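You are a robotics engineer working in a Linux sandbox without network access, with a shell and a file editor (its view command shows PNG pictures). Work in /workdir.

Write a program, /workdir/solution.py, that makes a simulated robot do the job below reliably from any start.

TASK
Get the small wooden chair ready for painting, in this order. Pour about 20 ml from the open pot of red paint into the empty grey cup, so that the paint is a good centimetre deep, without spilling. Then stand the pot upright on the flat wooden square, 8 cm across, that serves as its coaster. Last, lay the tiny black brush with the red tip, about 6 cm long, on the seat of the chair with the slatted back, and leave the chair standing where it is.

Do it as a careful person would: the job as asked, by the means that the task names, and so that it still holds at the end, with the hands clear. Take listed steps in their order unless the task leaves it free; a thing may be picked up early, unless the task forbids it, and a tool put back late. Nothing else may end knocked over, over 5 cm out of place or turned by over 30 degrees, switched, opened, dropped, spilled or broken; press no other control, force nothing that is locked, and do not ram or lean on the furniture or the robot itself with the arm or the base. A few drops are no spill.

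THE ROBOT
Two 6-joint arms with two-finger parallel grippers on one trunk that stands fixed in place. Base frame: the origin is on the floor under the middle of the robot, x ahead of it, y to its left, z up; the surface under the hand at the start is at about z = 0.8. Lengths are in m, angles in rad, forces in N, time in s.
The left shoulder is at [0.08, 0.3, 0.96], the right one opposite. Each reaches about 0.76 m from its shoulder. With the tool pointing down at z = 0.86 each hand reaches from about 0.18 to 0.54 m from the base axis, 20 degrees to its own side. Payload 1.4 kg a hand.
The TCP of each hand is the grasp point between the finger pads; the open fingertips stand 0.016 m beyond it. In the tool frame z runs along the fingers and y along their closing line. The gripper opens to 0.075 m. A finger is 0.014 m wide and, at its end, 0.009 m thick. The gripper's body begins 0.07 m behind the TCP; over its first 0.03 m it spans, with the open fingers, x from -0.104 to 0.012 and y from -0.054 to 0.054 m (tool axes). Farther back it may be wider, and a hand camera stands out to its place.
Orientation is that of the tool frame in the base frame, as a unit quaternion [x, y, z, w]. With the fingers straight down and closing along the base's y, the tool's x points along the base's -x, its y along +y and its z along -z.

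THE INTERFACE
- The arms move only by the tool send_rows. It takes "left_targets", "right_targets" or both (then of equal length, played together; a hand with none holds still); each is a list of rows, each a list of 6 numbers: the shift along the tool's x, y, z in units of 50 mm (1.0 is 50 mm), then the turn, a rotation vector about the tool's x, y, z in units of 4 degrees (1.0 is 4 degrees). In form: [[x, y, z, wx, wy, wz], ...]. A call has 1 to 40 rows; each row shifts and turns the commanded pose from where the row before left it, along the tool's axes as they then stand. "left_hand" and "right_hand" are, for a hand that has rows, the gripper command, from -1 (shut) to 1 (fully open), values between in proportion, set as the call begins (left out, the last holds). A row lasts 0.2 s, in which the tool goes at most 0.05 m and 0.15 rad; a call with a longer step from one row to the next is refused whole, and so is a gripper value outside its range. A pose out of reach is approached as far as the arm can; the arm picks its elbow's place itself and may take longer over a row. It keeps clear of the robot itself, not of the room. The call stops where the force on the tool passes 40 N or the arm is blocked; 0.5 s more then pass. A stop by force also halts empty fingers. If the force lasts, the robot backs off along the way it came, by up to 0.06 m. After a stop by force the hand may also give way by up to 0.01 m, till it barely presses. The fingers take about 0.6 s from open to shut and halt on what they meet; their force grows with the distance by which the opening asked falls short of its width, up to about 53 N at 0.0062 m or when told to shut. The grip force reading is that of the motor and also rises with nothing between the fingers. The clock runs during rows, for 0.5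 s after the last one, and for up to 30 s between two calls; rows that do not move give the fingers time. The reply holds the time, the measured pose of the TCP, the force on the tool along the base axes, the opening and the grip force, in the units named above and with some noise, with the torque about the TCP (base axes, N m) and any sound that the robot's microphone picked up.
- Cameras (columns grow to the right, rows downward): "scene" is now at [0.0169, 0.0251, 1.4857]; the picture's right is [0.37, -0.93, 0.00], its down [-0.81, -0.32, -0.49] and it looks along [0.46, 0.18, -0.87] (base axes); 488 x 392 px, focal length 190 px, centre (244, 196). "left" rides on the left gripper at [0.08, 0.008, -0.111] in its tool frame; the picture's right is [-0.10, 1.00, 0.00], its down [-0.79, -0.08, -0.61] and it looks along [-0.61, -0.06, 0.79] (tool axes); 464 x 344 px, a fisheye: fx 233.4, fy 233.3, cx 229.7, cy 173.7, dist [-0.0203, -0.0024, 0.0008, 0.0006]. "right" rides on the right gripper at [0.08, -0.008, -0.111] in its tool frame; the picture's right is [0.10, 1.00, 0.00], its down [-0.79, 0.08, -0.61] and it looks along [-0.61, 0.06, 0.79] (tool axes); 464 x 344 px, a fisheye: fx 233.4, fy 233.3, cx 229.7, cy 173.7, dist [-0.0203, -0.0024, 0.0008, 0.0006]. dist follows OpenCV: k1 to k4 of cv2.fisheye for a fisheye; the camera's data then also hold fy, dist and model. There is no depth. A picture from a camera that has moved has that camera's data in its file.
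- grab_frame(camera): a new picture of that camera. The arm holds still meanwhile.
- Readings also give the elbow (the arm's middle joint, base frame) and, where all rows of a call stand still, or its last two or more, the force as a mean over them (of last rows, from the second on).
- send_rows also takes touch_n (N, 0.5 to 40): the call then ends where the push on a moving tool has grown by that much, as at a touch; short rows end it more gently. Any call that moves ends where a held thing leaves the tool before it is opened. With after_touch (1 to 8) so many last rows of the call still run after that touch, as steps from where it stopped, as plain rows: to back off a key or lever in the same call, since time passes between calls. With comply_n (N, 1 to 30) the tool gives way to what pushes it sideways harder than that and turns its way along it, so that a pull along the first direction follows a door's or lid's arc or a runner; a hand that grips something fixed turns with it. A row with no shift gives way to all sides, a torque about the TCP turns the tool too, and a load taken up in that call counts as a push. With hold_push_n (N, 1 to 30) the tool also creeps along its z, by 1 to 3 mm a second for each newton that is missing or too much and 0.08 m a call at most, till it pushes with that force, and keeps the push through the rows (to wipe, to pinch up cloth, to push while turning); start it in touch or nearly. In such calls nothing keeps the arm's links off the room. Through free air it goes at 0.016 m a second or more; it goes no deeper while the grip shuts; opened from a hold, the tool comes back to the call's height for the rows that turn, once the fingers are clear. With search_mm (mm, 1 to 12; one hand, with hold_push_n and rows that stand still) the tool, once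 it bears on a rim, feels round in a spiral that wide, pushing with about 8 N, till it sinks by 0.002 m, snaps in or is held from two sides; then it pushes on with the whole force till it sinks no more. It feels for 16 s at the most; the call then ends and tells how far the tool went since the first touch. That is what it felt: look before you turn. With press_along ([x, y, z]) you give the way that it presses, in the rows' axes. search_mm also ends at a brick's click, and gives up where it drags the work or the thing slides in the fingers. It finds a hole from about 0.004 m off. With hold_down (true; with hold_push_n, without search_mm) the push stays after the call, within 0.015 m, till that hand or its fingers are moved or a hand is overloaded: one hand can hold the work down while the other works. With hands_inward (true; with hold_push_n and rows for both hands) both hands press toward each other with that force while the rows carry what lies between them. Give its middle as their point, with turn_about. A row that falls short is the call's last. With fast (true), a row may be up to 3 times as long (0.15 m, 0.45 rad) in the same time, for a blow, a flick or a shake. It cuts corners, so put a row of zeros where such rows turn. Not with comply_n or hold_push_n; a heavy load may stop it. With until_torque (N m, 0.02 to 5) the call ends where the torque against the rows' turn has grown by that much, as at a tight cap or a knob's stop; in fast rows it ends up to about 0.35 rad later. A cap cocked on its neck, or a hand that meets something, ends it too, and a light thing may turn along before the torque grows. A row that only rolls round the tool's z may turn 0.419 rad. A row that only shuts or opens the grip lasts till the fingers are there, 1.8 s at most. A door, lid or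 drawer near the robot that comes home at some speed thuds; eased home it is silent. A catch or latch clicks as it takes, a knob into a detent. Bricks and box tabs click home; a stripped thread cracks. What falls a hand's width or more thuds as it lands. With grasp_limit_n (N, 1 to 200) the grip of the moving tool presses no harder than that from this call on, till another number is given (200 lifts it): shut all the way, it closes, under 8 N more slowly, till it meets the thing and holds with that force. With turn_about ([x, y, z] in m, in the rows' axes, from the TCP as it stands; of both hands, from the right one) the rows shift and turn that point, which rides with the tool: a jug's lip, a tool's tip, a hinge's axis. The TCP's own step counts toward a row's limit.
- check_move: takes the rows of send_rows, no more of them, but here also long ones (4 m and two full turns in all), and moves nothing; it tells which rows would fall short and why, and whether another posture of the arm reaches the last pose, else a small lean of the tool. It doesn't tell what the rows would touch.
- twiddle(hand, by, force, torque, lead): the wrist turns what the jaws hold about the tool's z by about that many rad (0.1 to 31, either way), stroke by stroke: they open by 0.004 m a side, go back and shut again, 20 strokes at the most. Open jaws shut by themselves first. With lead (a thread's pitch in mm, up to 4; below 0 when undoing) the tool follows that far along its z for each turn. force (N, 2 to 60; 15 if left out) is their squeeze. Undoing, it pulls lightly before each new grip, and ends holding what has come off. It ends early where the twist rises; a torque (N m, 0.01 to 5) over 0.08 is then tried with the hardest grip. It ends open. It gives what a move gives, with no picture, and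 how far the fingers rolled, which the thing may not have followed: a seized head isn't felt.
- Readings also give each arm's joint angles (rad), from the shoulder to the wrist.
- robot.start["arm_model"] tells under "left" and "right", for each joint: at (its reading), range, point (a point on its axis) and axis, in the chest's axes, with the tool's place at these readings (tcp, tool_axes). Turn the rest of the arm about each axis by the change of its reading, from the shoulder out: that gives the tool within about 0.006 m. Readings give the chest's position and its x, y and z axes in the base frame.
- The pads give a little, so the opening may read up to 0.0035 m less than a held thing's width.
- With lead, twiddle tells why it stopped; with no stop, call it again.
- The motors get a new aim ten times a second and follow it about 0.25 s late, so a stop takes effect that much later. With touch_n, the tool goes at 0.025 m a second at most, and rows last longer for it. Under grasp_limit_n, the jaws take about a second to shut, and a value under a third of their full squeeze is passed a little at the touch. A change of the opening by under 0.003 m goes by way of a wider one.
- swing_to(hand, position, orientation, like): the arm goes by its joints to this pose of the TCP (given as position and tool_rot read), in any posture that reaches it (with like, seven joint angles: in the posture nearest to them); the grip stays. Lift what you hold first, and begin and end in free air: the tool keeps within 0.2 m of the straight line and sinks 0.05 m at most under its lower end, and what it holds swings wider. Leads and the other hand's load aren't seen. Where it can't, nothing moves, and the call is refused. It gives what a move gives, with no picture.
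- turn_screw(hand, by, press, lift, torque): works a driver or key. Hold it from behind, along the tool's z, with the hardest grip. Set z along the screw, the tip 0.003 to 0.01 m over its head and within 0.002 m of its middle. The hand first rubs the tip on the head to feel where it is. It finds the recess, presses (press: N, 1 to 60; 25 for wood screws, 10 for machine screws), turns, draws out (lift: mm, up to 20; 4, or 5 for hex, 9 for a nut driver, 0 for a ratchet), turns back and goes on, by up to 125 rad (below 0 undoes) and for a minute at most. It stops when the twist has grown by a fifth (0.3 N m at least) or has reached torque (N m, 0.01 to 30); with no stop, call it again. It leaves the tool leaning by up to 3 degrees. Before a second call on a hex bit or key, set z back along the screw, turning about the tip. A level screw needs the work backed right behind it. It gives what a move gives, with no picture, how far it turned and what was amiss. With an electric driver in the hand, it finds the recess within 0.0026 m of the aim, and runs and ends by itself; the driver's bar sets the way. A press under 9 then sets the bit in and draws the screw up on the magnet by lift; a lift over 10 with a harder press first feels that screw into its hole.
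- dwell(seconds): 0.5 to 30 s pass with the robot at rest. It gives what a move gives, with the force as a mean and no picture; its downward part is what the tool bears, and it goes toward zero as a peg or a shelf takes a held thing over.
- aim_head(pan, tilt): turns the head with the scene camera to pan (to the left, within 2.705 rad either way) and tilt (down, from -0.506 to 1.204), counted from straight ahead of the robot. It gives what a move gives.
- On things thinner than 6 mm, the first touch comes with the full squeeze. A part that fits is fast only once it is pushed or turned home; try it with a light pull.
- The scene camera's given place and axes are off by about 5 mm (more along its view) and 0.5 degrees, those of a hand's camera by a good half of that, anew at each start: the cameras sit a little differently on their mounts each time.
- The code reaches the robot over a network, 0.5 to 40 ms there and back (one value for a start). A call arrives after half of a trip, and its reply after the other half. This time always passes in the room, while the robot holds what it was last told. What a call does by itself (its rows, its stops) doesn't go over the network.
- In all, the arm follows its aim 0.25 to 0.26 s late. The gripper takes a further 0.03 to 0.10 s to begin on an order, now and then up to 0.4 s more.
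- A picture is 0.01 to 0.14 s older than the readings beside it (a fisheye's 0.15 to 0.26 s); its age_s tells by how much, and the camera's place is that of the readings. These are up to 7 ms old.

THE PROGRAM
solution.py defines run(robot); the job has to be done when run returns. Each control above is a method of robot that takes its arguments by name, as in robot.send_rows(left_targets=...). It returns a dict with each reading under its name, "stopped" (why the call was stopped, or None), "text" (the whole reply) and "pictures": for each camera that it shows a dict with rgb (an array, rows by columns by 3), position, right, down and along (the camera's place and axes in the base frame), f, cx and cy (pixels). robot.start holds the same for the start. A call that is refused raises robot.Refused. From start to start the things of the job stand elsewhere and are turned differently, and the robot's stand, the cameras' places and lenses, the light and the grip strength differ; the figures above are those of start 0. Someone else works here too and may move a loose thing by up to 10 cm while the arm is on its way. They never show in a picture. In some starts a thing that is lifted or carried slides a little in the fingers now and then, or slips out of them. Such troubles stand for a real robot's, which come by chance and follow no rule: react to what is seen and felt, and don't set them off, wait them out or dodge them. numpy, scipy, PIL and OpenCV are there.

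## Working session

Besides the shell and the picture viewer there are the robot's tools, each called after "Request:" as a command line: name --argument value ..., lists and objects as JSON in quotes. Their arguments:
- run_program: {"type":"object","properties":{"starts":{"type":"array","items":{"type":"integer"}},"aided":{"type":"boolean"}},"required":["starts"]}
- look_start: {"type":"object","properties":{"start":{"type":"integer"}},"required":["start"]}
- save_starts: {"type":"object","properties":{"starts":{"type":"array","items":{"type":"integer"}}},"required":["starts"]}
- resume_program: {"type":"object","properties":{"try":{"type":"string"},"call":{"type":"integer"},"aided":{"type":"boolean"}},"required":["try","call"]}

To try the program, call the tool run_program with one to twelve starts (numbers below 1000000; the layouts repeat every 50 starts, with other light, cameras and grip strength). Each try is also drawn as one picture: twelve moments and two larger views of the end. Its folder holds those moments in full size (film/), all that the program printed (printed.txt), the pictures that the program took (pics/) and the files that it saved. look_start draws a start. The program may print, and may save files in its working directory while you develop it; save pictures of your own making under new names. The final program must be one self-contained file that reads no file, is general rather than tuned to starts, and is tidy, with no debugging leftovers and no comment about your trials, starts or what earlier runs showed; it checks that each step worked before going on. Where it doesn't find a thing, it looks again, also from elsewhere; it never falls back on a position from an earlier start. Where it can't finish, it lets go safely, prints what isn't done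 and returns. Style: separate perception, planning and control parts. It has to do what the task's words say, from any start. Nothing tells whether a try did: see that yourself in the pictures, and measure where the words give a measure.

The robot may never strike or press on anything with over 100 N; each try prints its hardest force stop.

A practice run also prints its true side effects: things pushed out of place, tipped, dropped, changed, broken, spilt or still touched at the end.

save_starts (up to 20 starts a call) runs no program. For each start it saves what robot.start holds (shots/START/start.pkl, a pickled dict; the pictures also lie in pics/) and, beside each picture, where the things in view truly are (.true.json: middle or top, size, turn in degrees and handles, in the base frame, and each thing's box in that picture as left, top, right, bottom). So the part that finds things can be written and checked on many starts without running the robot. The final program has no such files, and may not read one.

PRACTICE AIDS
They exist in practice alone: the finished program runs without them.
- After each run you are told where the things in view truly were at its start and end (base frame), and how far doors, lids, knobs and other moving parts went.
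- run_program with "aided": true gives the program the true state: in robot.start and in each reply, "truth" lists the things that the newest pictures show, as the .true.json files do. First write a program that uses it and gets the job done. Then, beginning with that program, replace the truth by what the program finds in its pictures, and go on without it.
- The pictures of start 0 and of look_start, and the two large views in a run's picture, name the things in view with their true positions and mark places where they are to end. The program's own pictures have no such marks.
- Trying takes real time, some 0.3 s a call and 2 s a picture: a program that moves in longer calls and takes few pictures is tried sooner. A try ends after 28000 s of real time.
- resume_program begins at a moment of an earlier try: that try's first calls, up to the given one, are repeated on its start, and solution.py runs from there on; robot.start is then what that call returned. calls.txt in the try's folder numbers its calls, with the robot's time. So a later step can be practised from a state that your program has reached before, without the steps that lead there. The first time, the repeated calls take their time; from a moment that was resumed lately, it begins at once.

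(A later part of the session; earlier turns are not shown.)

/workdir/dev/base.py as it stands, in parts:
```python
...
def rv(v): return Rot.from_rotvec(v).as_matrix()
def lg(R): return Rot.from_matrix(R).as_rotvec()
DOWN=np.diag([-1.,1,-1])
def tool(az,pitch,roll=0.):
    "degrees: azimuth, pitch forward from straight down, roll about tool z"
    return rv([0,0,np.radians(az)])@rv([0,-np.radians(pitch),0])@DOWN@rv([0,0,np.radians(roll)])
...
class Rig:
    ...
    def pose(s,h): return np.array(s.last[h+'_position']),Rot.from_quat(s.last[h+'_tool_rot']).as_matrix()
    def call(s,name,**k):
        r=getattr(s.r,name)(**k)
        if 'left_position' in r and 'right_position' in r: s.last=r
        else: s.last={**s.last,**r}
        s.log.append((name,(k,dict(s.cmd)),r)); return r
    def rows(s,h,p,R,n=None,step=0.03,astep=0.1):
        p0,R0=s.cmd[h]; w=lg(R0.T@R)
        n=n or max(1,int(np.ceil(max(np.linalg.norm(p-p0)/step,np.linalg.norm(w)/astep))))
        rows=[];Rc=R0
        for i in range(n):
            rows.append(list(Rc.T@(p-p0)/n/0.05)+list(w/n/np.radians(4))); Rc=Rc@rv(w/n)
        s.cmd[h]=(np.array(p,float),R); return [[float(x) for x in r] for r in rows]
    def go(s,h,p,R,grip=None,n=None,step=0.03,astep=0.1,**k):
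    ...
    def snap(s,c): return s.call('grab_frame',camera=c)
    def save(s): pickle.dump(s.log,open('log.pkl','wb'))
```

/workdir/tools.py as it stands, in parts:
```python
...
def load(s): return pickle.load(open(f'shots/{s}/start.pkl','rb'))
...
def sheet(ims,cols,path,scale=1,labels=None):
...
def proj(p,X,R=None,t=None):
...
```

View /workdir/pics/a.png

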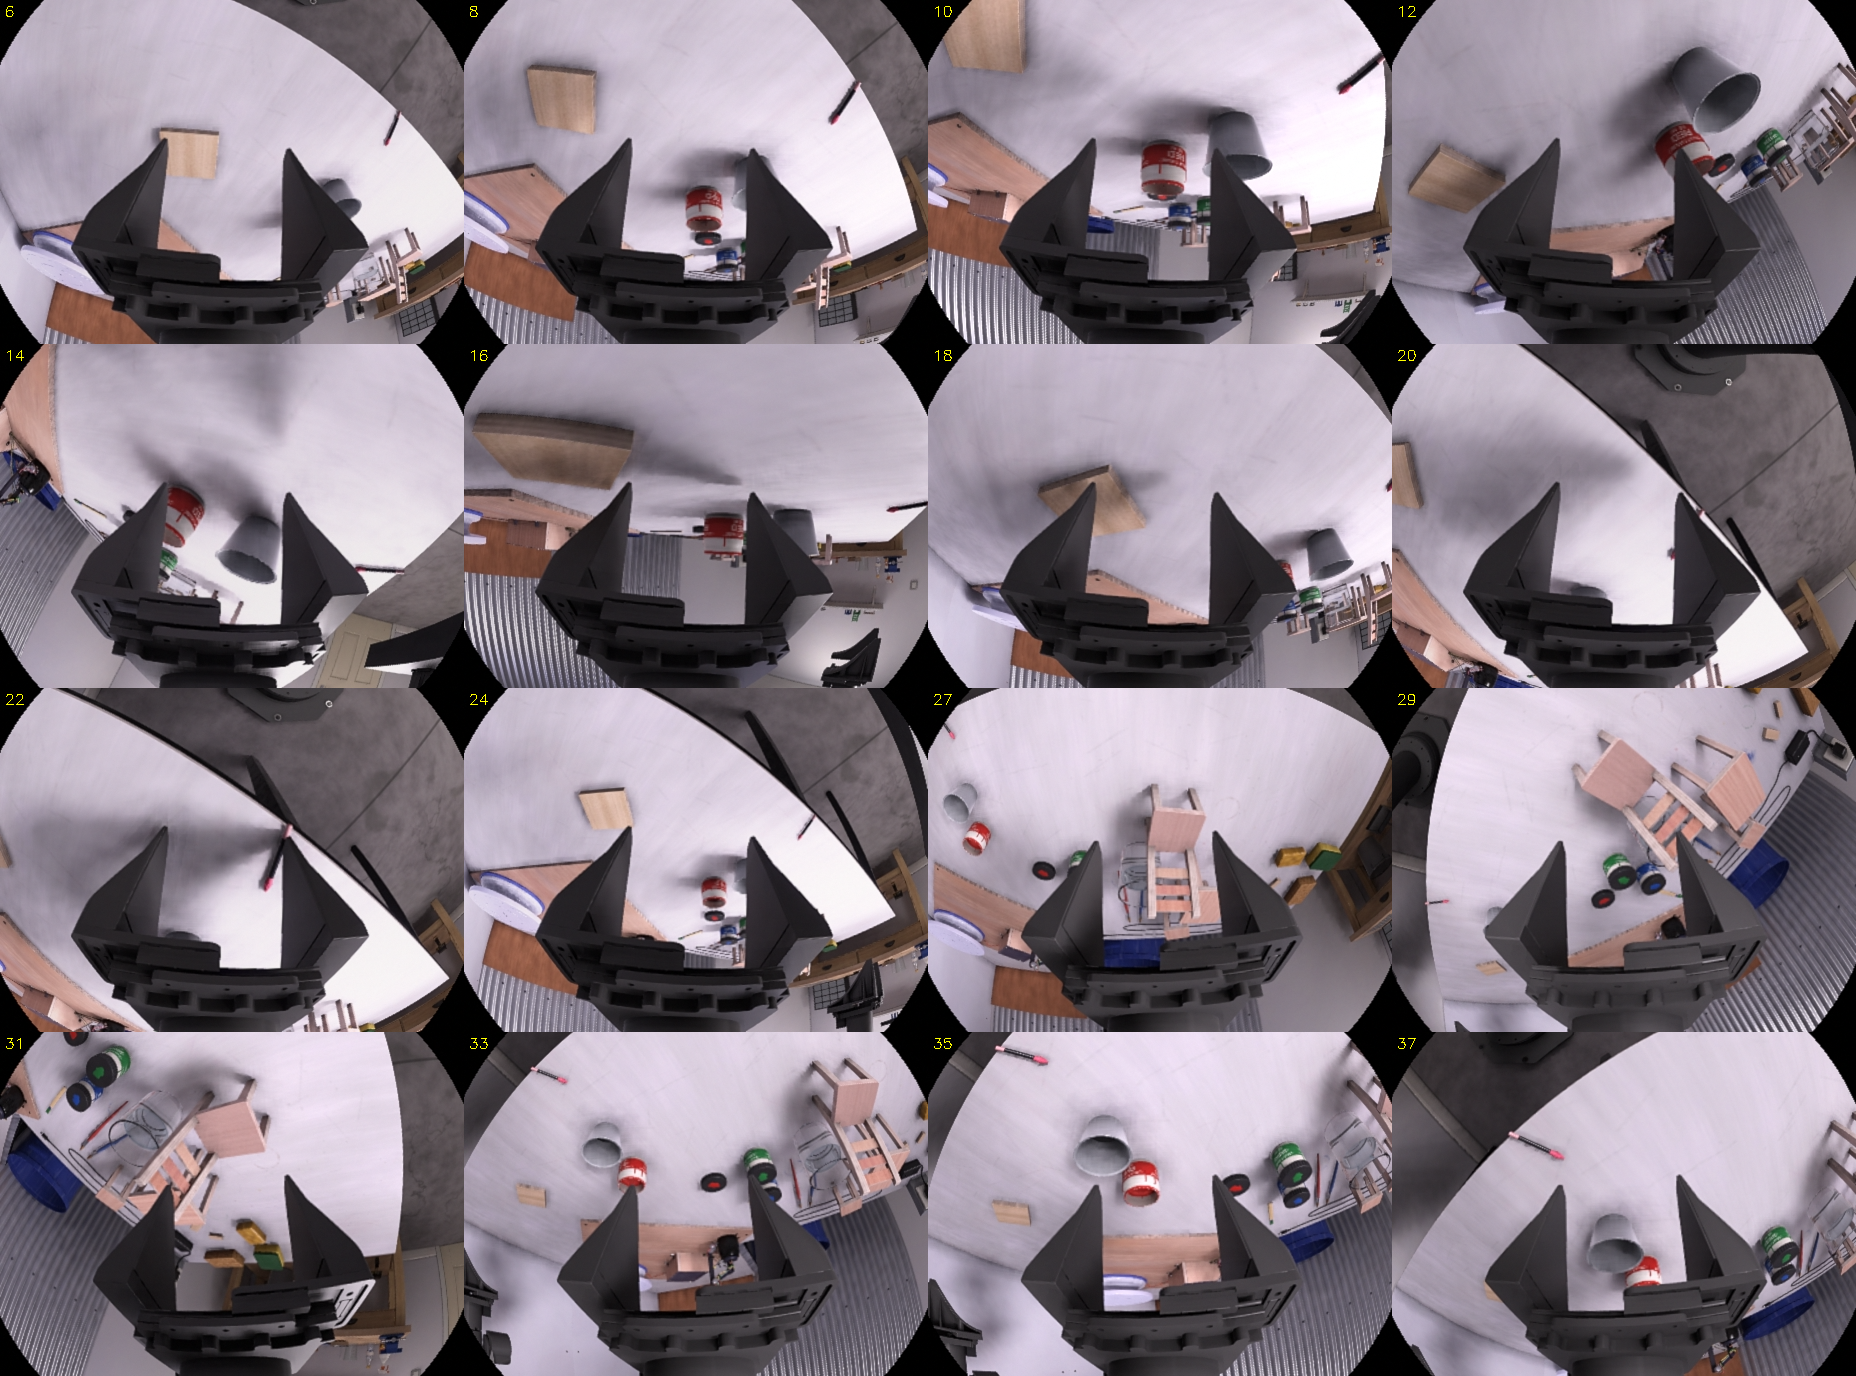

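```bash
cd /workdir; cat >> tools.py <<'E'
def logpics(run):
    L=pickle.load(open(f'runs/{run}/log.pkl','rb')); return L
def crop(im,cx,cy,r,out=450):
    M=np.array([[out/(2*r),0,out/2-cx*out/(2*r)],[0,out/(2*r),out/2-cy*out/(2*r)]])
    return cv2.warpAffine(im,M,(out,out),flags=cv2.INTER_CUBIC)
def pic(L,i): return list(L[i][2]['pictures'].values())[0]
E
python3 -c "
from tools import *
L=logpics('002_start0')
sheet([crop(pic(L,i)['rgb'],x,y,r)[::-1,::-1] for i,x,y,r in [(12,315,105,70),(10,275,155,75),(35,195,125,55),(16,290,190,55),(22,280,172,45),(27,245,165,85),(29,250,110,85),(31,200,120,85)]],4,'pics/a.png')
"
```

```text
(no output)
```

View /workdir/pics/a.png

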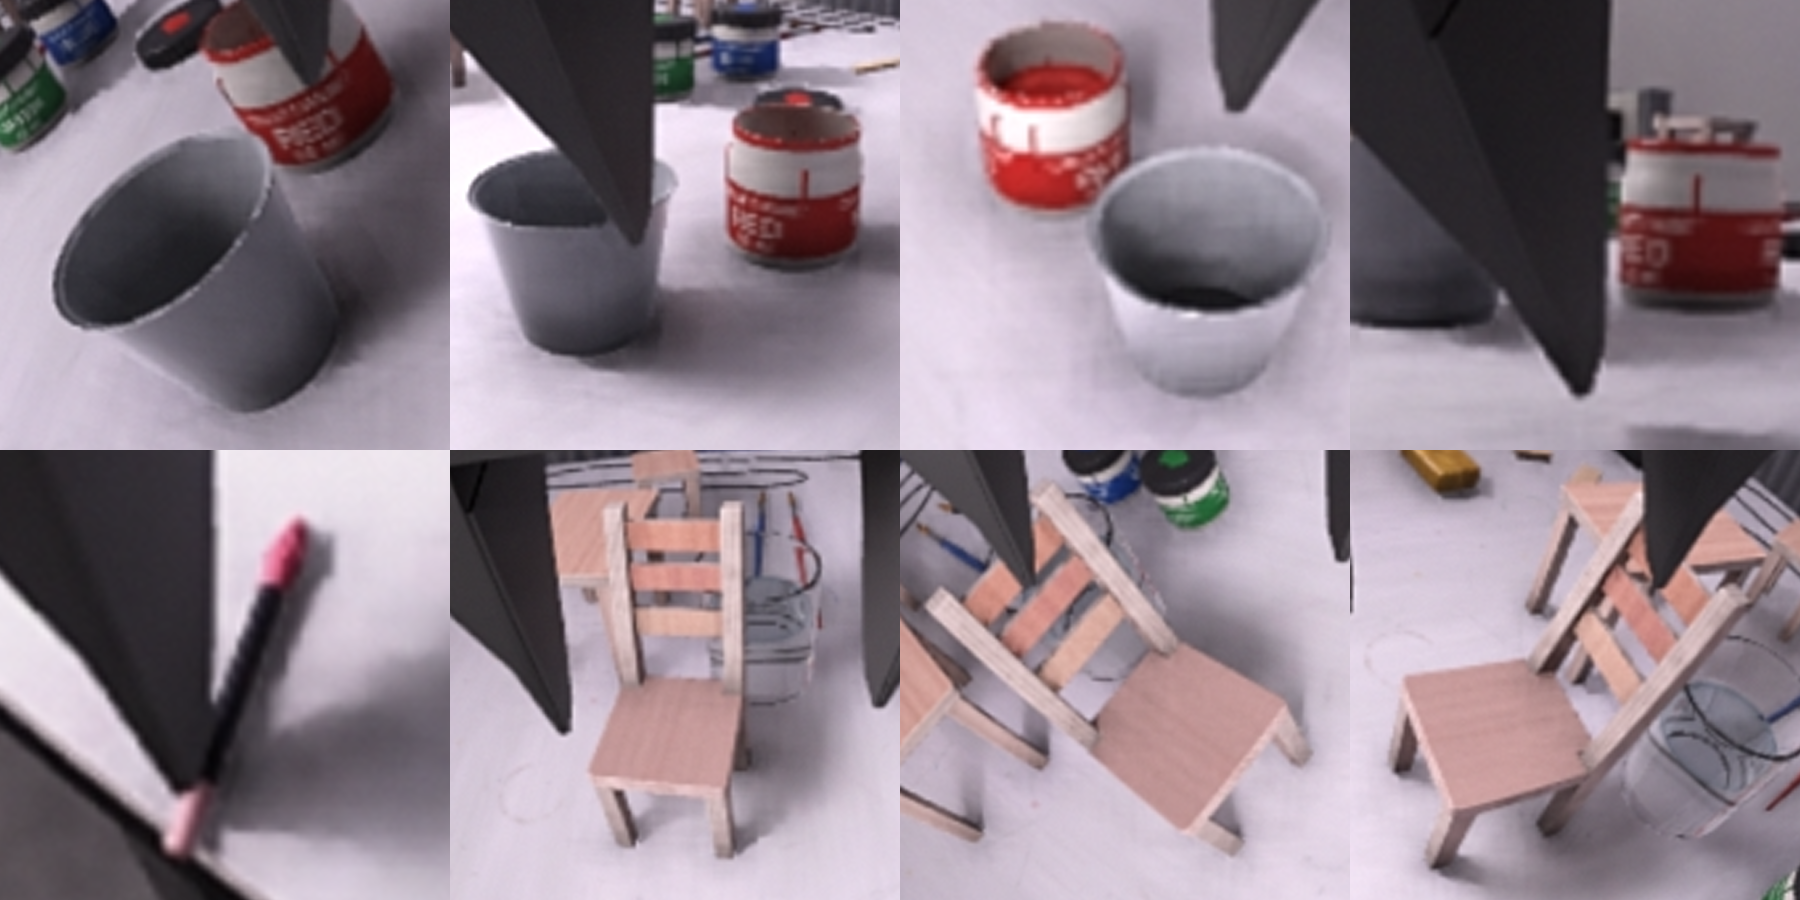

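```bash
cd /workdir; python3 -c "
from tools import *
for s in [2,5,11]:
  st=load(s); p=st['pictures']['left']
  for t in json.load(open(f'shots/{s}/pics/000_left.true.json'))['things']:
    if 'box' not in t: continue
    c=np.array(t['centre']); R=Rot.from_euler('z',t['yaw'],degrees=True).as_matrix()
    C=np.array([[a,b,d] for a in(-.5,.5) for b in (-.5,.5) for d in (-.5,.5)])*t['size']@R.T+c
    u=proj(p,C); print(s,t['name'],t['box'],np.round(np.r_[u.min(0),u.max(0)]-t['box']))
"
```

```text
2 pot of red paint [-28, 157, -1, 199] [-11.  -7.  -0.  -8.]
2 paint mixing cup [1, 167, 42, 217] [ -8. -14.   7.  -8.]
2 seat blank [56, 251, 96, 277] [-5. -5. -6. -5.]
2 stubby brush [59, 135, 101, 148] [-1. -4.  0. -6.]
2 small wooden chair [262, 167, 337, 359] [-6. -3. 50. -8.]
2 lid of the green paint [202, 283, 227, 287] [-11.  -3.   1.  12.]
2 pot of green paint [200, 263, 231, 287] [-7. -4. -4.  9.]
2 lid of the red paint [176, 274, 184, 286] [-29.  -7.  -3.   0.]
2 model table [324, 262, 397, 325] [-17. -18. -13.  -1.]
5 pot of red paint [19, 241, 51, 278] [ 9. -5.  3. -8.]
5 paint mixing cup [53, 213, 98, 263] [ 1. -6. 14. -6.]
5 seat blank [48, 269, 77, 291] [ 6. -5.  5. -5.]
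5 stubby brush [-2, 182, 19, 189] [ 6. -6.  7. -4.]
5 small wooden chair [80, 162, 191, 358] [-32.  -4.   1.  -9.]
11 pot of red paint [48, 238, 80, 270] [-16. -12. -17.  -4.]
11 paint mixing cup [50, 208, 92, 254] [-15. -13.  -9.  -3.]
11 seat blank [17, 218, 43, 249] [-16.  -6. -19.  -7.]
11 small wooden chair [237, 179, 370, 363] [-13.  -2. -33.  -6.]
11 model table [301, 284, 368, 342] [-20. -11. -26.  -5.]
```

```bash
cd /workdir && cat >> dev/base.py <<'E'
    def settle(s,h,p,R,tol=0.0012,n=5,quiet=True):
        p=np.array(p,float); out=[]
        for i in range(n):
            q,Q=s.pose(h); e=p-q; w=lg(R@Q.T)
            out.append((np.round(e*1000,1).tolist(),round(float(np.degrees(np.linalg.norm(w))),1)))
            if np.linalg.norm(e)<tol and np.linalg.norm(w)<0.01: break
            c,C=s.cmd[h]; s.call('send_rows',**{h+'_targets':s.rows(h,c+e,rv(w)@C)})
        q,Q=s.pose(h); print('  settle',out,'->',np.round((p-q)*1000,1))
    def hold(s,h,n=1,**k): return s.call('send_rows',**{h+'_targets':[[0]*6]*n},**k)
    def truth(s,name):
        for n,k,r in s.log[::-1]:
            for t in r.get('truth',[]):
                if t['name']==name: return t
def look_pose(hand,campos,target,pitch,az):
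    R=tool(az,pitch); return np.array(campos)-R@np.array([0.08,0,-0.111]),R
E
cat > dev/e2.py <<'E'
def run(robot):
    g=Rig(robot)
    try:
        for h in('left','right'):
            p=g.cmd[h][0]; g.go(h,p+[0,0,0.10],DOWN); g.go(h,p+[0,0,0.17],tool(0,25))
        g.call('aim_head',pan=0.1,tilt=0.95); g.snap('scene')
        pot=np.array(g.truth('pot of red paint')['centre']); cup=np.array(g.truth('paint mixing cup')['centre'])
        g.go('left',[.40,.13,1.05],tool(-70,50))
        for a in [(0,45,0),(0,45,90),(0,45,-90),(60,45,0)]:
            g.go('right',[.52,-.12,.98],tool(*a)); g.snap('left')
        g.go('right',[.52,-.12,.98],tool(0,45)); g.hold('right',1,right_hand=-1); g.snap('left'); g.snap('right')
        g.hold('right',1,right_hand=0); g.snap('right'); print(g.last['right_gripper_width']); g.hold('right',1,right_hand=1)
        pl,Rl=look_pose('left',[cup[0]-0.10,cup[1]+0.12,1.03],cup,20,-50); g.go('left',pl,Rl); g.snap('left')
        az=np.degrees(np.arctan2(pot[1]+.3,pot[0]-.06)); R=tool(az,40); P=pot+[0,0,0.004]
        g.go('right',P-0.06*R[:,2]+[0,0,0.06],R); g.snap('right')
        g.go('right',P-0.06*R[:,2],R); g.settle('right',P-0.06*R[:,2],R); g.snap('right')
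        pot=np.array(g.truth('pot of red paint')['centre']); P=pot+[0,0,0.004]
        c,C=g.cmd['right']; g.go('right',c+P-g.pose('right')[0],C,step=0.01); g.settle('right',P,R); g.snap('right')
        r=g.hold('right',1,right_hand=-1,grasp_limit_n=25); print(r['text']); g.snap('right'); print(g.truth('pot of red paint'))
        c,C=g.cmd['right']; g.go('right',c+[0,0,0.07],C,step=0.01); g.snap('right'); t=g.truth('pot of red paint'); print(t,g.pose('right')[0])
        az2=np.degrees(np.arctan2(cup[1]+.3,cup[0]-.06)); R0=tool(az2,40); a=np.radians(az2); er=np.array([np.cos(a),np.sin(a),0]); et=np.array([-er[1],er[0],0])
        lip=0.022*et+[0,0,0.020]
        for ang in [0,20,30,35,40,45,50,55,60,30,0]:
            T=rv(-er*np.radians(ang)); hz=0.025+max(0,40-ang)*0.0009
            L=cup+[0,0,0.023+hz]-0.008*et; p=L-T@lip
            g.go('right',p,T@R0,step=0.012,astep=0.03); g.settle('right',p,T@R0,tol=0.003,n=2); g.snap('left'); 
            if 30<ang: g.call('dwell',seconds=3); g.snap('left')
            if ang in(0,50): g.snap('right')
            t=g.truth('pot of red paint'); print(ang,t,np.round(np.array(t['centre'])-(g.pose('right')[0]+T@[0,0,-0.004]),4))
        print(g.truth('paint mixing cup'))
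        co=np.array(g.truth('seat blank')['centre']); az=np.degrees(np.arctan2(co[1]+.3,co[0]-.06)); R=tool(az,40)
        g.go('right',co+[0,0,0.10],R,step=0.015); g.snap('right'); co=np.array(g.truth('seat blank')['centre'])
        g.go('right',co+[0,0,0.05],R,step=0.015); g.settle('right',co+[0,0,0.05],R); g.snap('right')
        for i in range(10):
            c,C=g.cmd['right']; g.go('right',c-[0,0,0.004],C); print(g.pose('right')[0],g.truth('pot of red paint')['centre'],g.truth('pot of red paint')['tilt'])
        g.hold('right',1,right_hand=1); c,C=g.cmd['right']; g.go('right',c-0.05*C[:,2]+[0,0,0.03],C,step=0.01); g.snap('right')
        pl,Rl=look_pose('left',[cup[0]-0.08,cup[1]+0.08,0.98],cup,15,-45); g.go('left',pl,Rl); g.snap('left')
    finally: g.save()
E
cat dev/base.py dev/e2.py > solution.py
```

```text
(no output)
```

Request:
run_program --starts '[13]' --aided true

```text
start 13: the program crashed; ended at 65 s after 54 calls; force stops 0; side effects: red paint is still touched; picture: runs/003_start13/film.png
truly, at the start (base frame, m): pot of red paint middle [0.453, -0.091, 0.823], turned -33.0 degrees; paint mixing cup middle [0.576, -0.003, 0.823], turned -65.0 degrees; seat blank middle [0.567, -0.215, 0.804], turned 6.0 degrees; stubby brush middle [0.428, 0.171, 0.802], turned 172.0 degrees; small wooden chair middle [0.509, 0.312, 0.885], turned 89.0 degrees; rinsing glass middle [0.715, 0.305, 0.846], turned 180.0 degrees; lid of the green paint middle [0.72, 0.195, 0.845], turned 180.0 degrees; pot of green paint middle [0.72, 0.195, 0.823], turned 180.0 degrees; model table middle [0.76, 0.425, 0.85], turned 172.0 degrees; lid of the red paint middle [0.75, 0.1, 0.806], turned -180.0 degrees; lid of the blue paint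 middle [0.8, 0.195, 0.845], turned 180.0 degrees; pot of blue paint middle [0.8, 0.195, 0.823], turned 180.0 degrees
truly, at the end (base frame, m): pot of red paint middle [0.493, -0.084, 0.856], turned -31.0 degrees; paint mixing cup middle [0.576, -0.003, 0.823], turned -65.0 degrees; seat blank middle [0.567, -0.215, 0.804], turned 6.0 degrees; stubby brush middle [0.428, 0.171, 0.802], turned 172.0 degrees; small wooden chair middle [0.509, 0.312, 0.885], turned 89.0 degrees; lid of the green paint middle [0.72, 0.195, 0.845], turned 180.0 degrees; lid of the red paint middle [0.75, 0.1, 0.806], turned -180.0 degrees; pot of green paint middle [0.72, 0.195, 0.823], turned 180.0 degrees; lid of the blue paint middle [0.8, 0.195, 0.845], turned 180.0 degrees; rinsing glass middle [0.715, 0.305, 0.846], turned 180.0 degrees; pot of blue paint middle [0.8, 0.195, 0.823], turned 180.0 degrees
, [0.0, 0.0, 1.0]]
head pan, tilt: [0.099, 0.948]
{'name': 'pot of red paint', 'centre': [0.448, -0.082, 0.824], 'size': [0.048, 0.048, 0.047], 'yaw': -33.0, 'tilt': 0, 'foot_top_z': [0.8, 0.847]}
go right [ 0.453 -0.091  0.899] err mm [ -3.8  -3.1 -10.2] deg [-0.7  1.6 -0.2] F [3.0, 1.9, -2.6] w 0.0452 None t 46.6 []
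{'name': 'pot of red paint', 'centre': [0.445, -0.084, 0.886], 'size': [0.048, 0.048, 0.047], 'yaw': -33.0, 'tilt': 1, 'foot_top_z': [0.862, 0.911]} [ 0.4493 -0.0944  0.8884]
go right [ 0.591 -0.029  0.887] err mm [-74.3 -29.8   5.3] deg [-0.2  1.4 -0.4] F [-7.3, -3.9, -0.2] w 0.0452 None t 48.7 []
  settle [([74.3, 29.8, -5.3], 1.5), ([73.3, 29.5, -5.0], 1.5)] -> [73.2 29.5 -5.1]
0 {'name': 'pot of red paint', 'centre': [0.512, -0.047, 0.89], 'size': [0.048, 0.048, 0.047], 'yaw': -31.0, 'tilt': 1, 'foot_top_z': [0.866, 0.914]} [-0.0058  0.0115  0.0019]
go right [ 0.594 -0.034  0.878] err mm [-212.1  -83.    18.9] deg [-0.2  3.6 -1.7] F [3.2, 2.1, 0.3] w 0.0451 None t 53.5 []
  settle [([212.1, 83.0, -18.9], 4.0), ([100.5, 43.5, -1.2], 2.5)] -> [99.9 43.  -0.4]
20 {'name': 'pot of red paint', 'centre': [0.49, -0.07, 0.877], 'size': [0.048, 0.048, 0.047], 'yaw': -32.0, 'tilt': 19, 'foot_top_z': [0.844, 0.91]} [-0.0045  0.008   0.0027]
go right [ 0.594 -0.035  0.874] err mm [-382.1 -136.8   53.3] deg [-0.3  7.1 -3.4] F [2.1, -0.8, -1.5] w 0.0451 None t 61.7 []
  settle [([382.1, 136.8, -53.3], 7.8), ([98.0, 53.0, 17.5], 2.2)] -> [98.  53.  17.4]
30 {'name': 'pot of red paint', 'centre': [0.493, -0.084, 0.856], 'size': [0.048, 0.048, 0.047], 'yaw': -31.0, 'tilt': 29, 'foot_top_z': [0.82, 0.893]} [-0.0045  0.0058  0.0032]
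Traceback (most recent call last):
  File "solution.py", line 90, in run
    g.go('right',p,T@R0,step=0.012,astep=0.03); g.settle('right',p,T@R0,tol=0.003,n=2); g.snap('left');
    ~~~~^^^^^^^^^^^^^^^^^^^^^^^^^^^^^^^^^^^^^^
  File "solution.py", line 45, in go
    r=s.call('send_rows',**a,**k); q,Q=s.pose(h)
  File "solution.py", line 28, in call
    r=getattr(s.r,name)(**k)
Refused: the rows must be a list of 1 to 40 entries
```

```bash
cd /workdir; grep -E "^go|settle|^0\.0" runs/003_start13/printed.txt | cut -c1-200 | head -24; python3 -c "
from tools import *
L=logpics('003_start13')
for i,(n,k,r) in enumerate(L):
    ex=[l for l in r['text'].split('\n') if not any(l.startswith(x) for x in ['time_s','left_','right_','chest','head pan','taken','left joints','right joints'])]
    if ex: print(i,n,ex)
ims=[];lab=[]
for i,(n,k,r) in enumerate(L):
    for c,p in r.get('pictures',{}).items():
        if c!='scene' and i>0: ims.append(p['rgb']); lab.append(i)
sheet(ims[:16],4,'pics/a.png',labels=lab)
"
```

```text
go left [0.397 0.3   0.992] err mm [-0.9  0.7 -2.9] deg [-0.2  0.3  0. ] F [-4.6, 0.3, -2.9] w 0.0752 None t 1.4 []
go left [0.397 0.3   1.062] err mm [ 0.   0.7 -2.4] deg [0.2 0.7 0. ] F [0.4, 0.7, 0.5] w 0.0752 None t 2.9 []
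go right [ 0.401 -0.302  0.989] err mm [-0.7 -0.2 -3.5] deg [ 0.   0.6 -0.1] F [0.5, 0.5, -2.4] w 0.0751 None t 4.2 []
go right [ 0.401 -0.302  1.059] err mm [ 1.9 -0.2 -2.1] deg [ 0.1  0.2 -0.1] F [6.5, 0.9, 4.1] w 0.0751 None t 5.7 []
go left [0.4  0.13 1.05] err mm [-1.   3.2 -1.1] deg [-0.   0.4  0.5] F [0.6, 2.0, 0.9] w 0.0752 None t 10.1 []
go right [ 0.52 -0.12  0.98] err mm [-2.9 -3.2  0.3] deg [-0.1  0.6  0.5] F [-5.5, -2.7, -0.9] w 0.0751 None t 12.2 []
go right [ 0.52 -0.12  0.98] err mm [ 0.2  0.  -3.6] deg [-0.3  0.7  0.2] F [4.9, 3.1, 0.8] w 0.0751 None t 15.9 []
go right [ 0.52 -0.12  0.98] err mm [ 1.1 -1.  -4.3] deg [ 0.1  0.8 -0.1] F [5.3, 2.4, 1.0] w 0.0751 None t 22.9 []
go right [ 0.52 -0.12  0.98] err mm [-1.2 -0.2  4.4] deg [-0.3 -0.7  0.1] F [-6.5, -1.1, -1.3] w 0.0751 None t 25.6 []
go right [ 0.52 -0.12  0.98] err mm [-0.9 -1.5  3.4] deg [ 0.4 -0.6  0.4] F [-5.0, -3.5, -1.8] w 0.0751 None t 28.4 []
0.0377
go left [0.549 0.03  0.953] err mm [-24.1  19.8  13.9] deg [-4.6 -2.2 -3.5] F [5.6, -2.5, 0.9] w 0.0752 None t 33.2 []
go right [ 0.419 -0.109  0.933] err mm [ 2.5 -1.3  0. ] deg [ 0.1  0.4 -0.6] F [1.8, 1.6, 1.9] w 0.0747 None t 34.9 []
go right [ 0.419 -0.109  0.873] err mm [ 2.1 -0.6  4.7] deg [ 0.5 -0.3 -0.4] F [0.7, 0.6, 2.1] w 0.0747 None t 36.0 []
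  settle [([-2.1, 0.6, -4.7], 0.7), ([0.0, -0.6, 0.8], 0.2)] -> [ 0.  -0.6  0.8]
go right [ 0.451 -0.091  0.823] err mm [-3.9 -1.2  0.8] deg [ 0.2  0.4 -0.3] F [-5.6, -3.1, 2.0] w 0.0747 None t 38.5 []
  settle [([5.9, 1.2, 3.2], 0.7), ([-1.8, -1.6, -0.8], 0.5), ([-2.5, -1.2, -0.9], 0.5), ([-0.6, 0.9, 1.5], 0.2), ([1.1, 0.4, 2.6], 0.4)] -> [2.4 1.2 3.3]
go right [ 0.453 -0.091  0.899] err mm [ -3.8  -3.1 -10.2] deg [-0.7  1.6 -0.2] F [3.0, 1.9, -2.6] w 0.0452 None t 46.6 []
go right [ 0.591 -0.029  0.887] err mm [-74.3 -29.8   5.3] deg [-0.2  1.4 -0.4] F [-7.3, -3.9, -0.2] w 0.0452 None t 48.7 []
  settle [([74.3, 29.8, -5.3], 1.5), ([73.3, 29.5, -5.0], 1.5)] -> [73.2 29.5 -5.1]
go right [ 0.594 -0.034  0.878] err mm [-212.1  -83.    18.9] deg [-0.2  3.6 -1.7] F [3.2, 2.1, 0.3] w 0.0451 None t 53.5 []
  settle [([212.1, 83.0, -18.9], 4.0), ([100.5, 43.5, -1.2], 2.5)] -> [99.9 43.  -0.4]
go right [ 0.594 -0.035  0.874] err mm [-382.1 -136.8   53.3] deg [-0.3  7.1 -3.4] F [2.1, -0.8, -1.5] w 0.0451 None t 61.7 []
  settle [([382.1, 136.8, -53.3], 7.8), ([98.0, 53.0, 17.5], 2.2)] -> [98.  53.  17.4]
23 send_rows ["left hand out of reach, approached as far as the arm can: row 6 (row 6: the arm can't take that pose from this posture; short by 0.005 m and 0.017 rad)"]
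41 send_rows ['right hand out of reach, approached as far as the arm can: row 8 (row 8: the arm would meet the other arm; short by 0.012 m and 0.0 rad)']
42 send_rows ['right hand out of reach, approached as far as the arm can: row 1 (row 1: the arm would meet the other arm; short by 0.026 m and 0.0 rad)']
43 send_rows ['right hand out of reach, approached as far as the arm can: row 1 (row 1: the arm would meet the other arm; short by 0.027 m and 0.017 rad)']
47 send_rows ['right hand out of reach, approached as far as the arm can: row 5 (row 5: the arm would meet the other arm; short by 0.012 m and 0.0 rad)']
48 send_rows ['right hand out of reach, approached as far as the arm can: row 1 (row 1: the arm would meet the other arm; short by 0.029 m and 0.017 rad)']
50 send_rows ["right hand out of reach, approached as far as the arm can: row 27 (row 27: the arm would meet the robot's body; short by 0.007 m and 0.0 rad)"]
51 send_rows ['right hand out of reach, approached as far as the arm can: row 11 (row 11: the arm would meet the other arm; short by 0.011 m and 0.0 rad)']
52 send_rows ['right hand out of reach, approached as far as the arm can: row 1 (row 1: the arm would meet the other arm; short by 0.029 m and 0.017 rad)']
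```

View /workdir/pics/a.png

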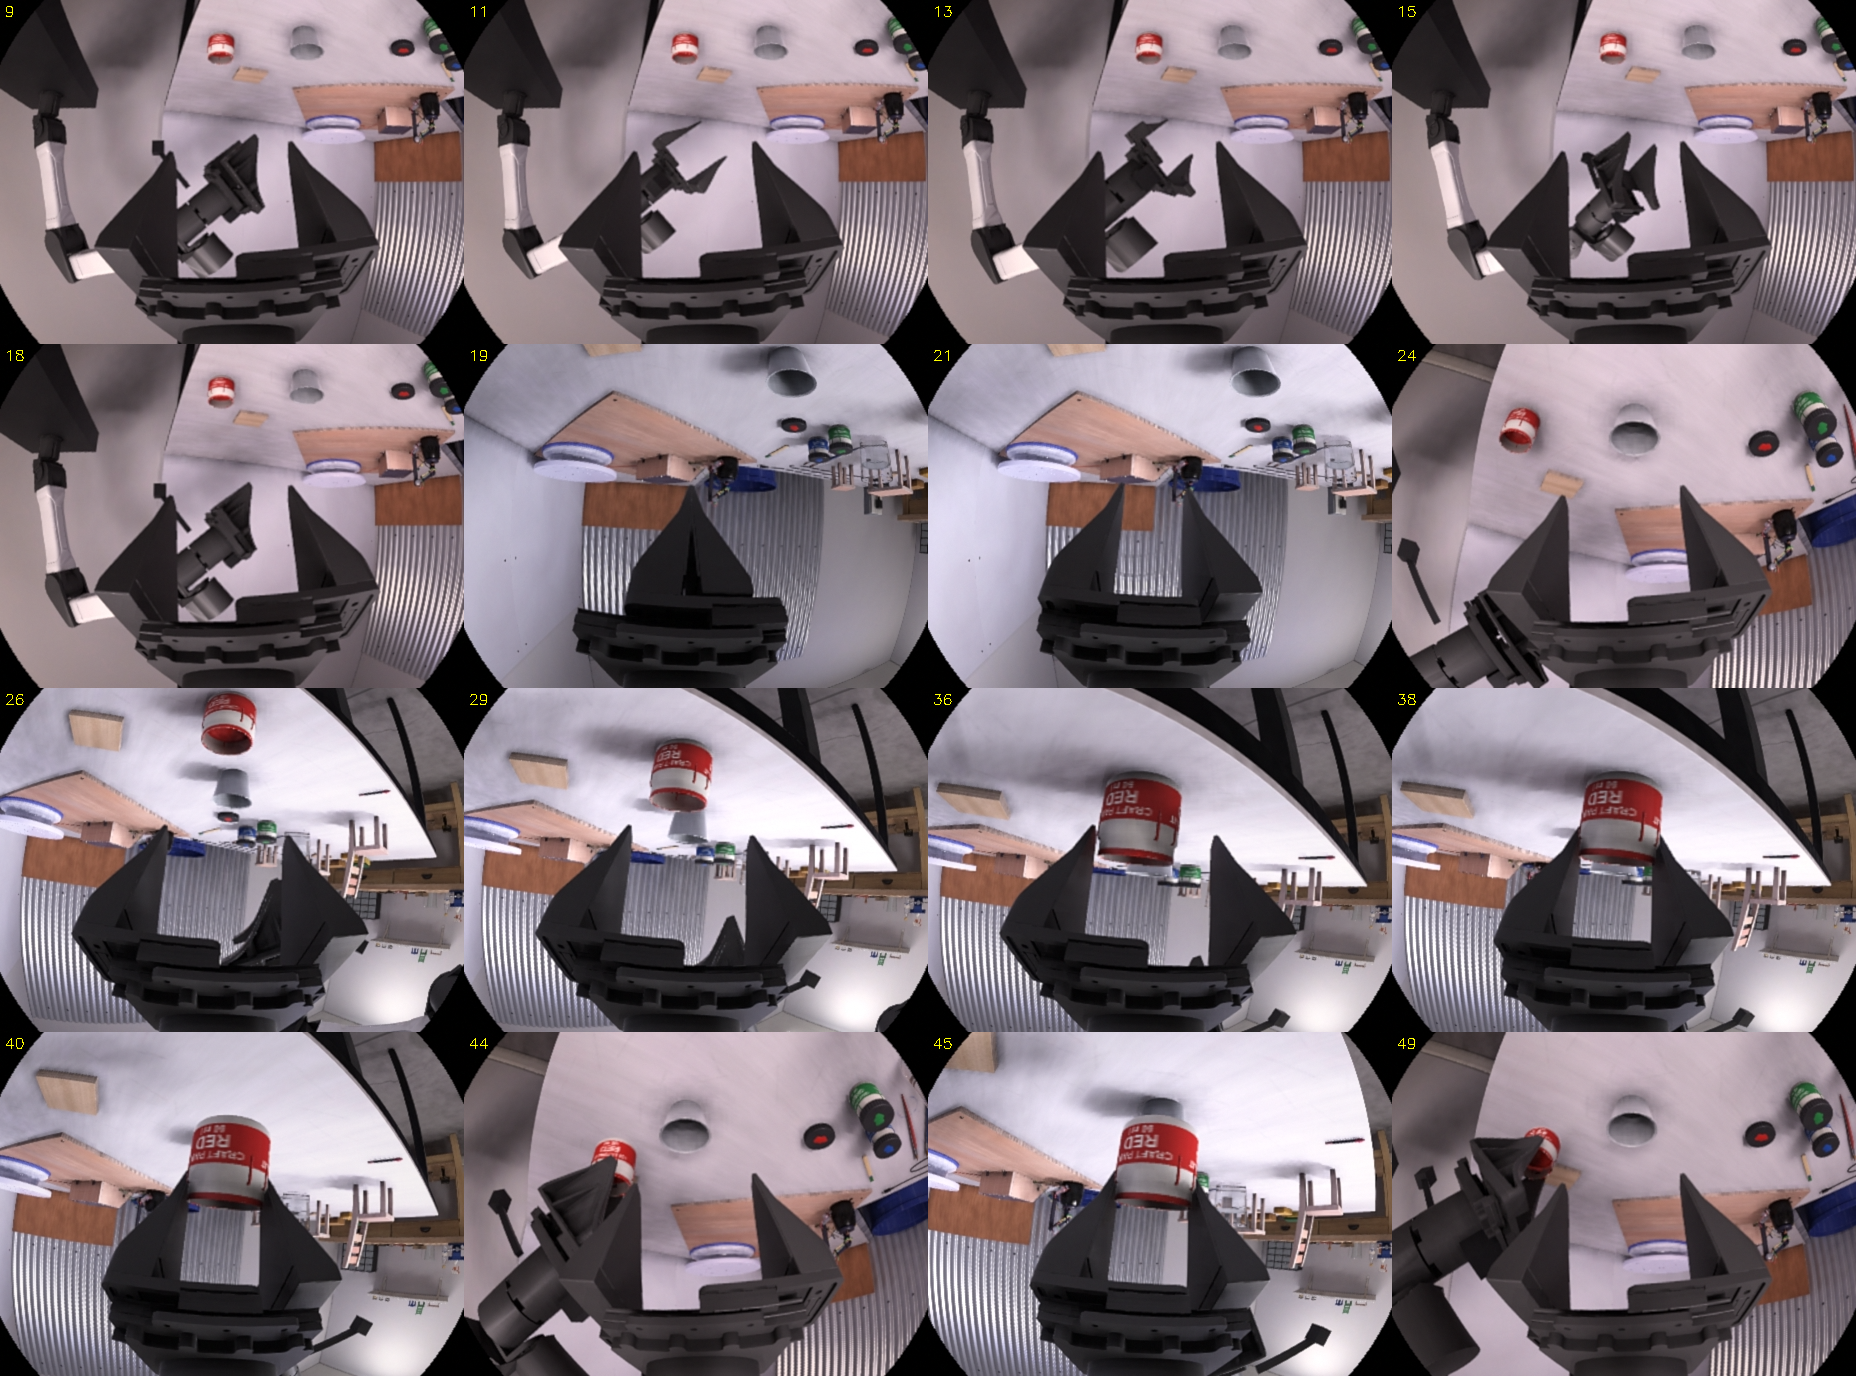

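```bash
cd /workdir; cat > dev/v1.py <<'E'
from tools import *
L=logpics('003_start13')
ims=[]
def pose(i,h):
    while h+'_position' not in L[i][2]: i-=1
    r=L[i][2]; return np.array(r[h+'_position']),Rot.from_quat(r[h+'_tool_rot']).as_matrix()
for i,plane,off in [(9,'xz',-0.0),(11,'yz',0.0),(13,'yz',-0.044),(44,'xz',0.0)]:
    p=pic(L,i); t,R=pose(i,'right')
    a,b=np.meshgrid(np.arange(-.16,.16,.0005),np.arange(-.30,.06,.0005))
    X=np.stack([a,a*0+off,b],-1) if plane=='xz' else np.stack([a*0+off,a,b],-1)
    u=proj(p,X.reshape(-1,3)@R.T+t).reshape(a.shape+(2,)).astype(np.float32)
    im=cv2.remap(p['rgb'],u[...,0],u[...,1],cv2.INTER_CUBIC); im=(255*(im/255.)**0.6).astype(np.uint8)
    for v in np.arange(-.15,.16,.05): cv2.line(im,(int((v+.16)/.0005),0),(int((v+.16)/.0005),720),(0,255,0) if abs(v)>1e-6 else (255,0,0),1)
    for v in np.arange(-.30,.06,.05): cv2.line(im,(0,int((v+.30)/.0005)),(640,int((v+.30)/.0005)),(0,255,0) if abs(v)>1e-6 else (255,0,0),1)
    ims.append(im)
sheet(ims,4,'pics/a.png',scale=0.75)
E
PYTHONPATH=. python3 dev/v1.py
```

```text
Traceback (most recent call last):
  File "/workdir/dev/v1.py", line 1, in <module>
    from tools import *
  File "/workdir/tools.py", line 1, in <module>
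    import pickle, json, numpy as np, cv2, glob
ModuleNotFoundError: No module named 'cv2'
```

View /workdir/pics/a.png

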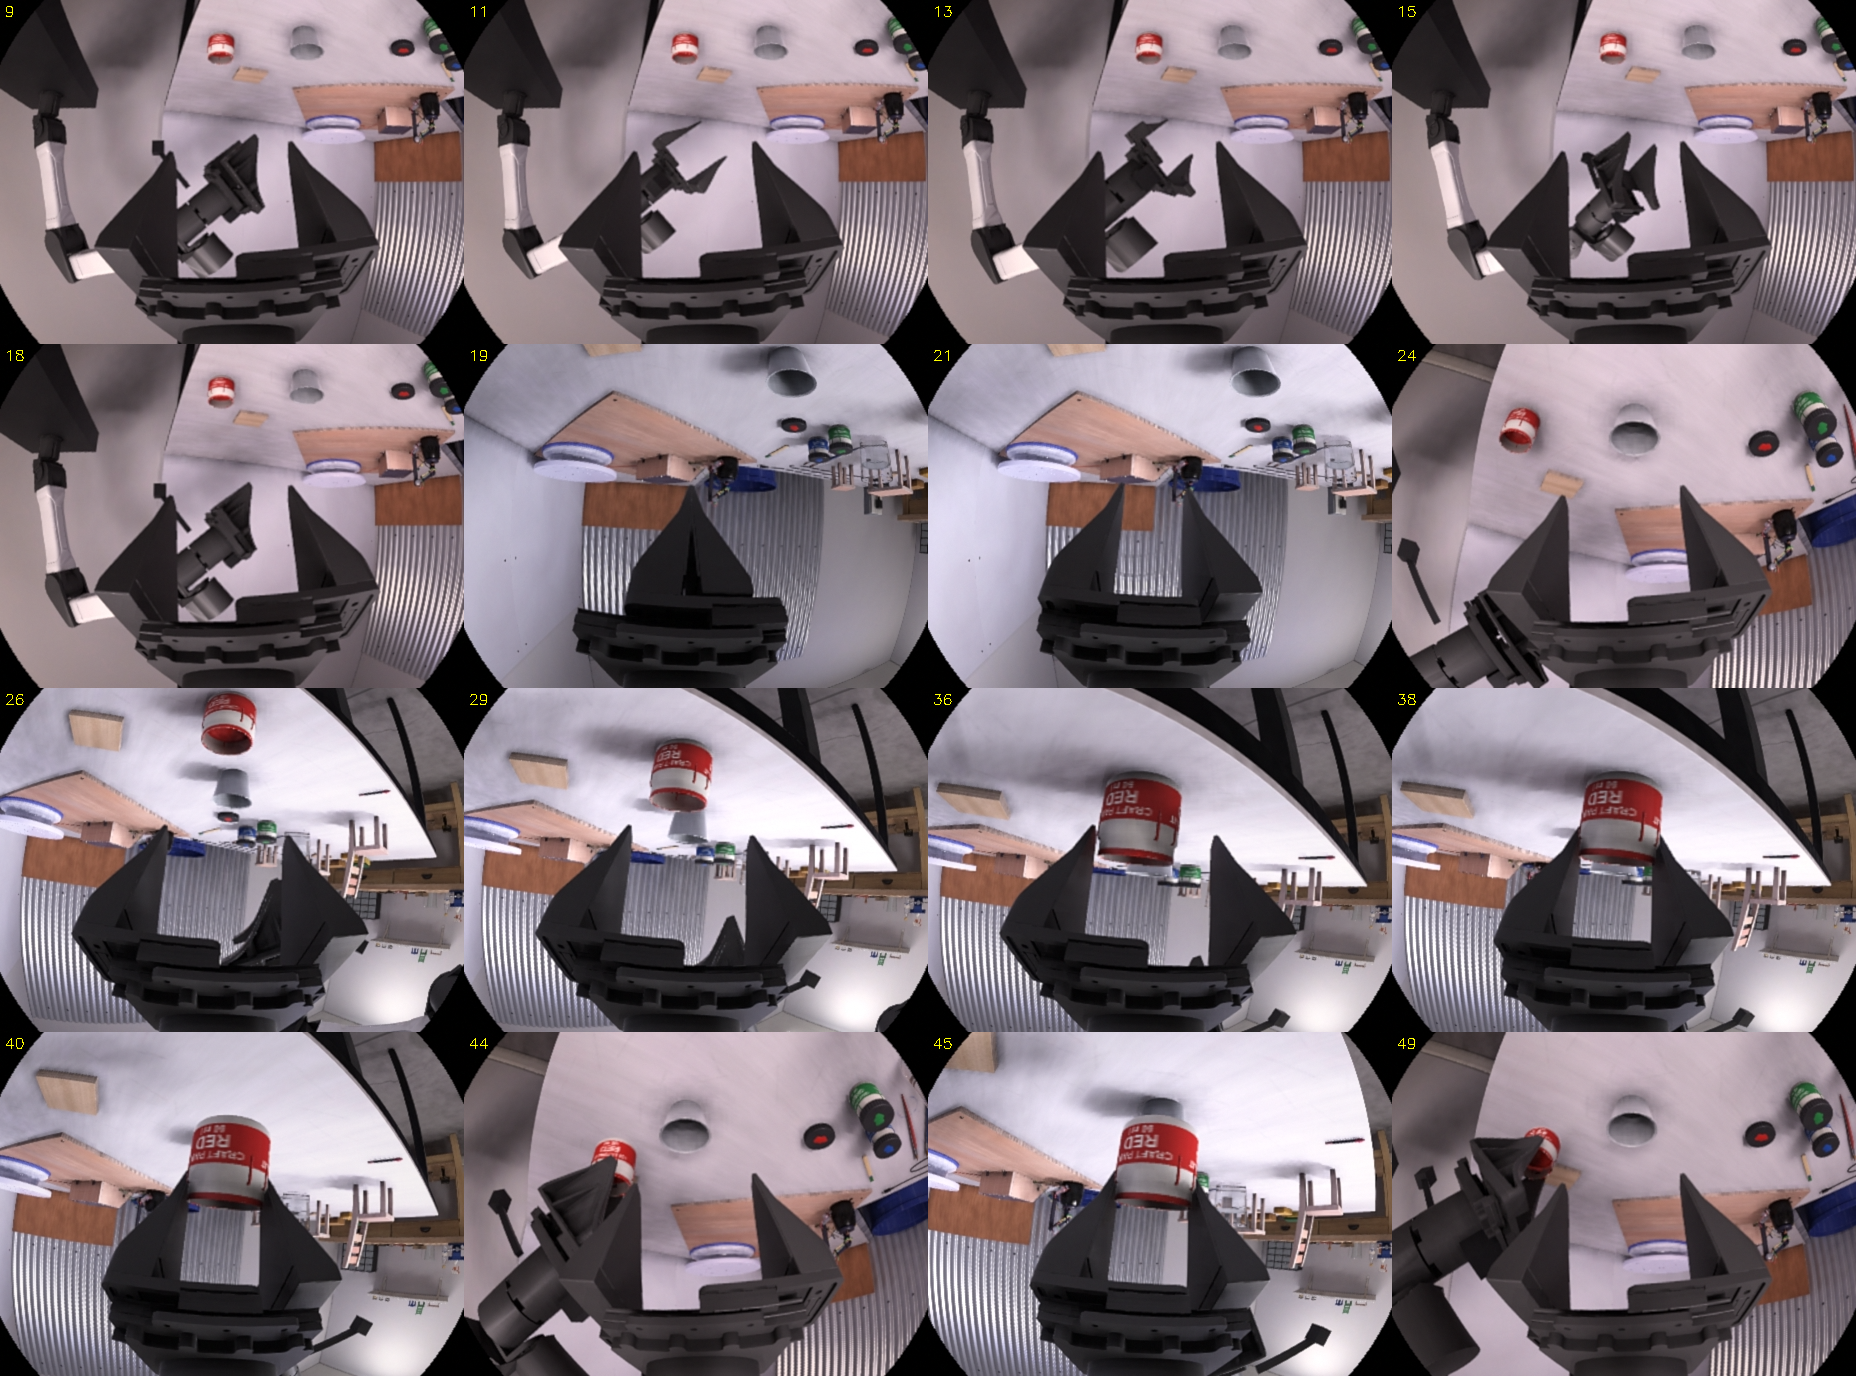

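```bash
cd /workdir; echo $PYTHONPATH; cp tools.py dev/tools.py; rm tools.py; ln -s dev/tools.py tools.py; rm -f pics/a.png; python3 dev/v1.py
```

```text
(no output)
```

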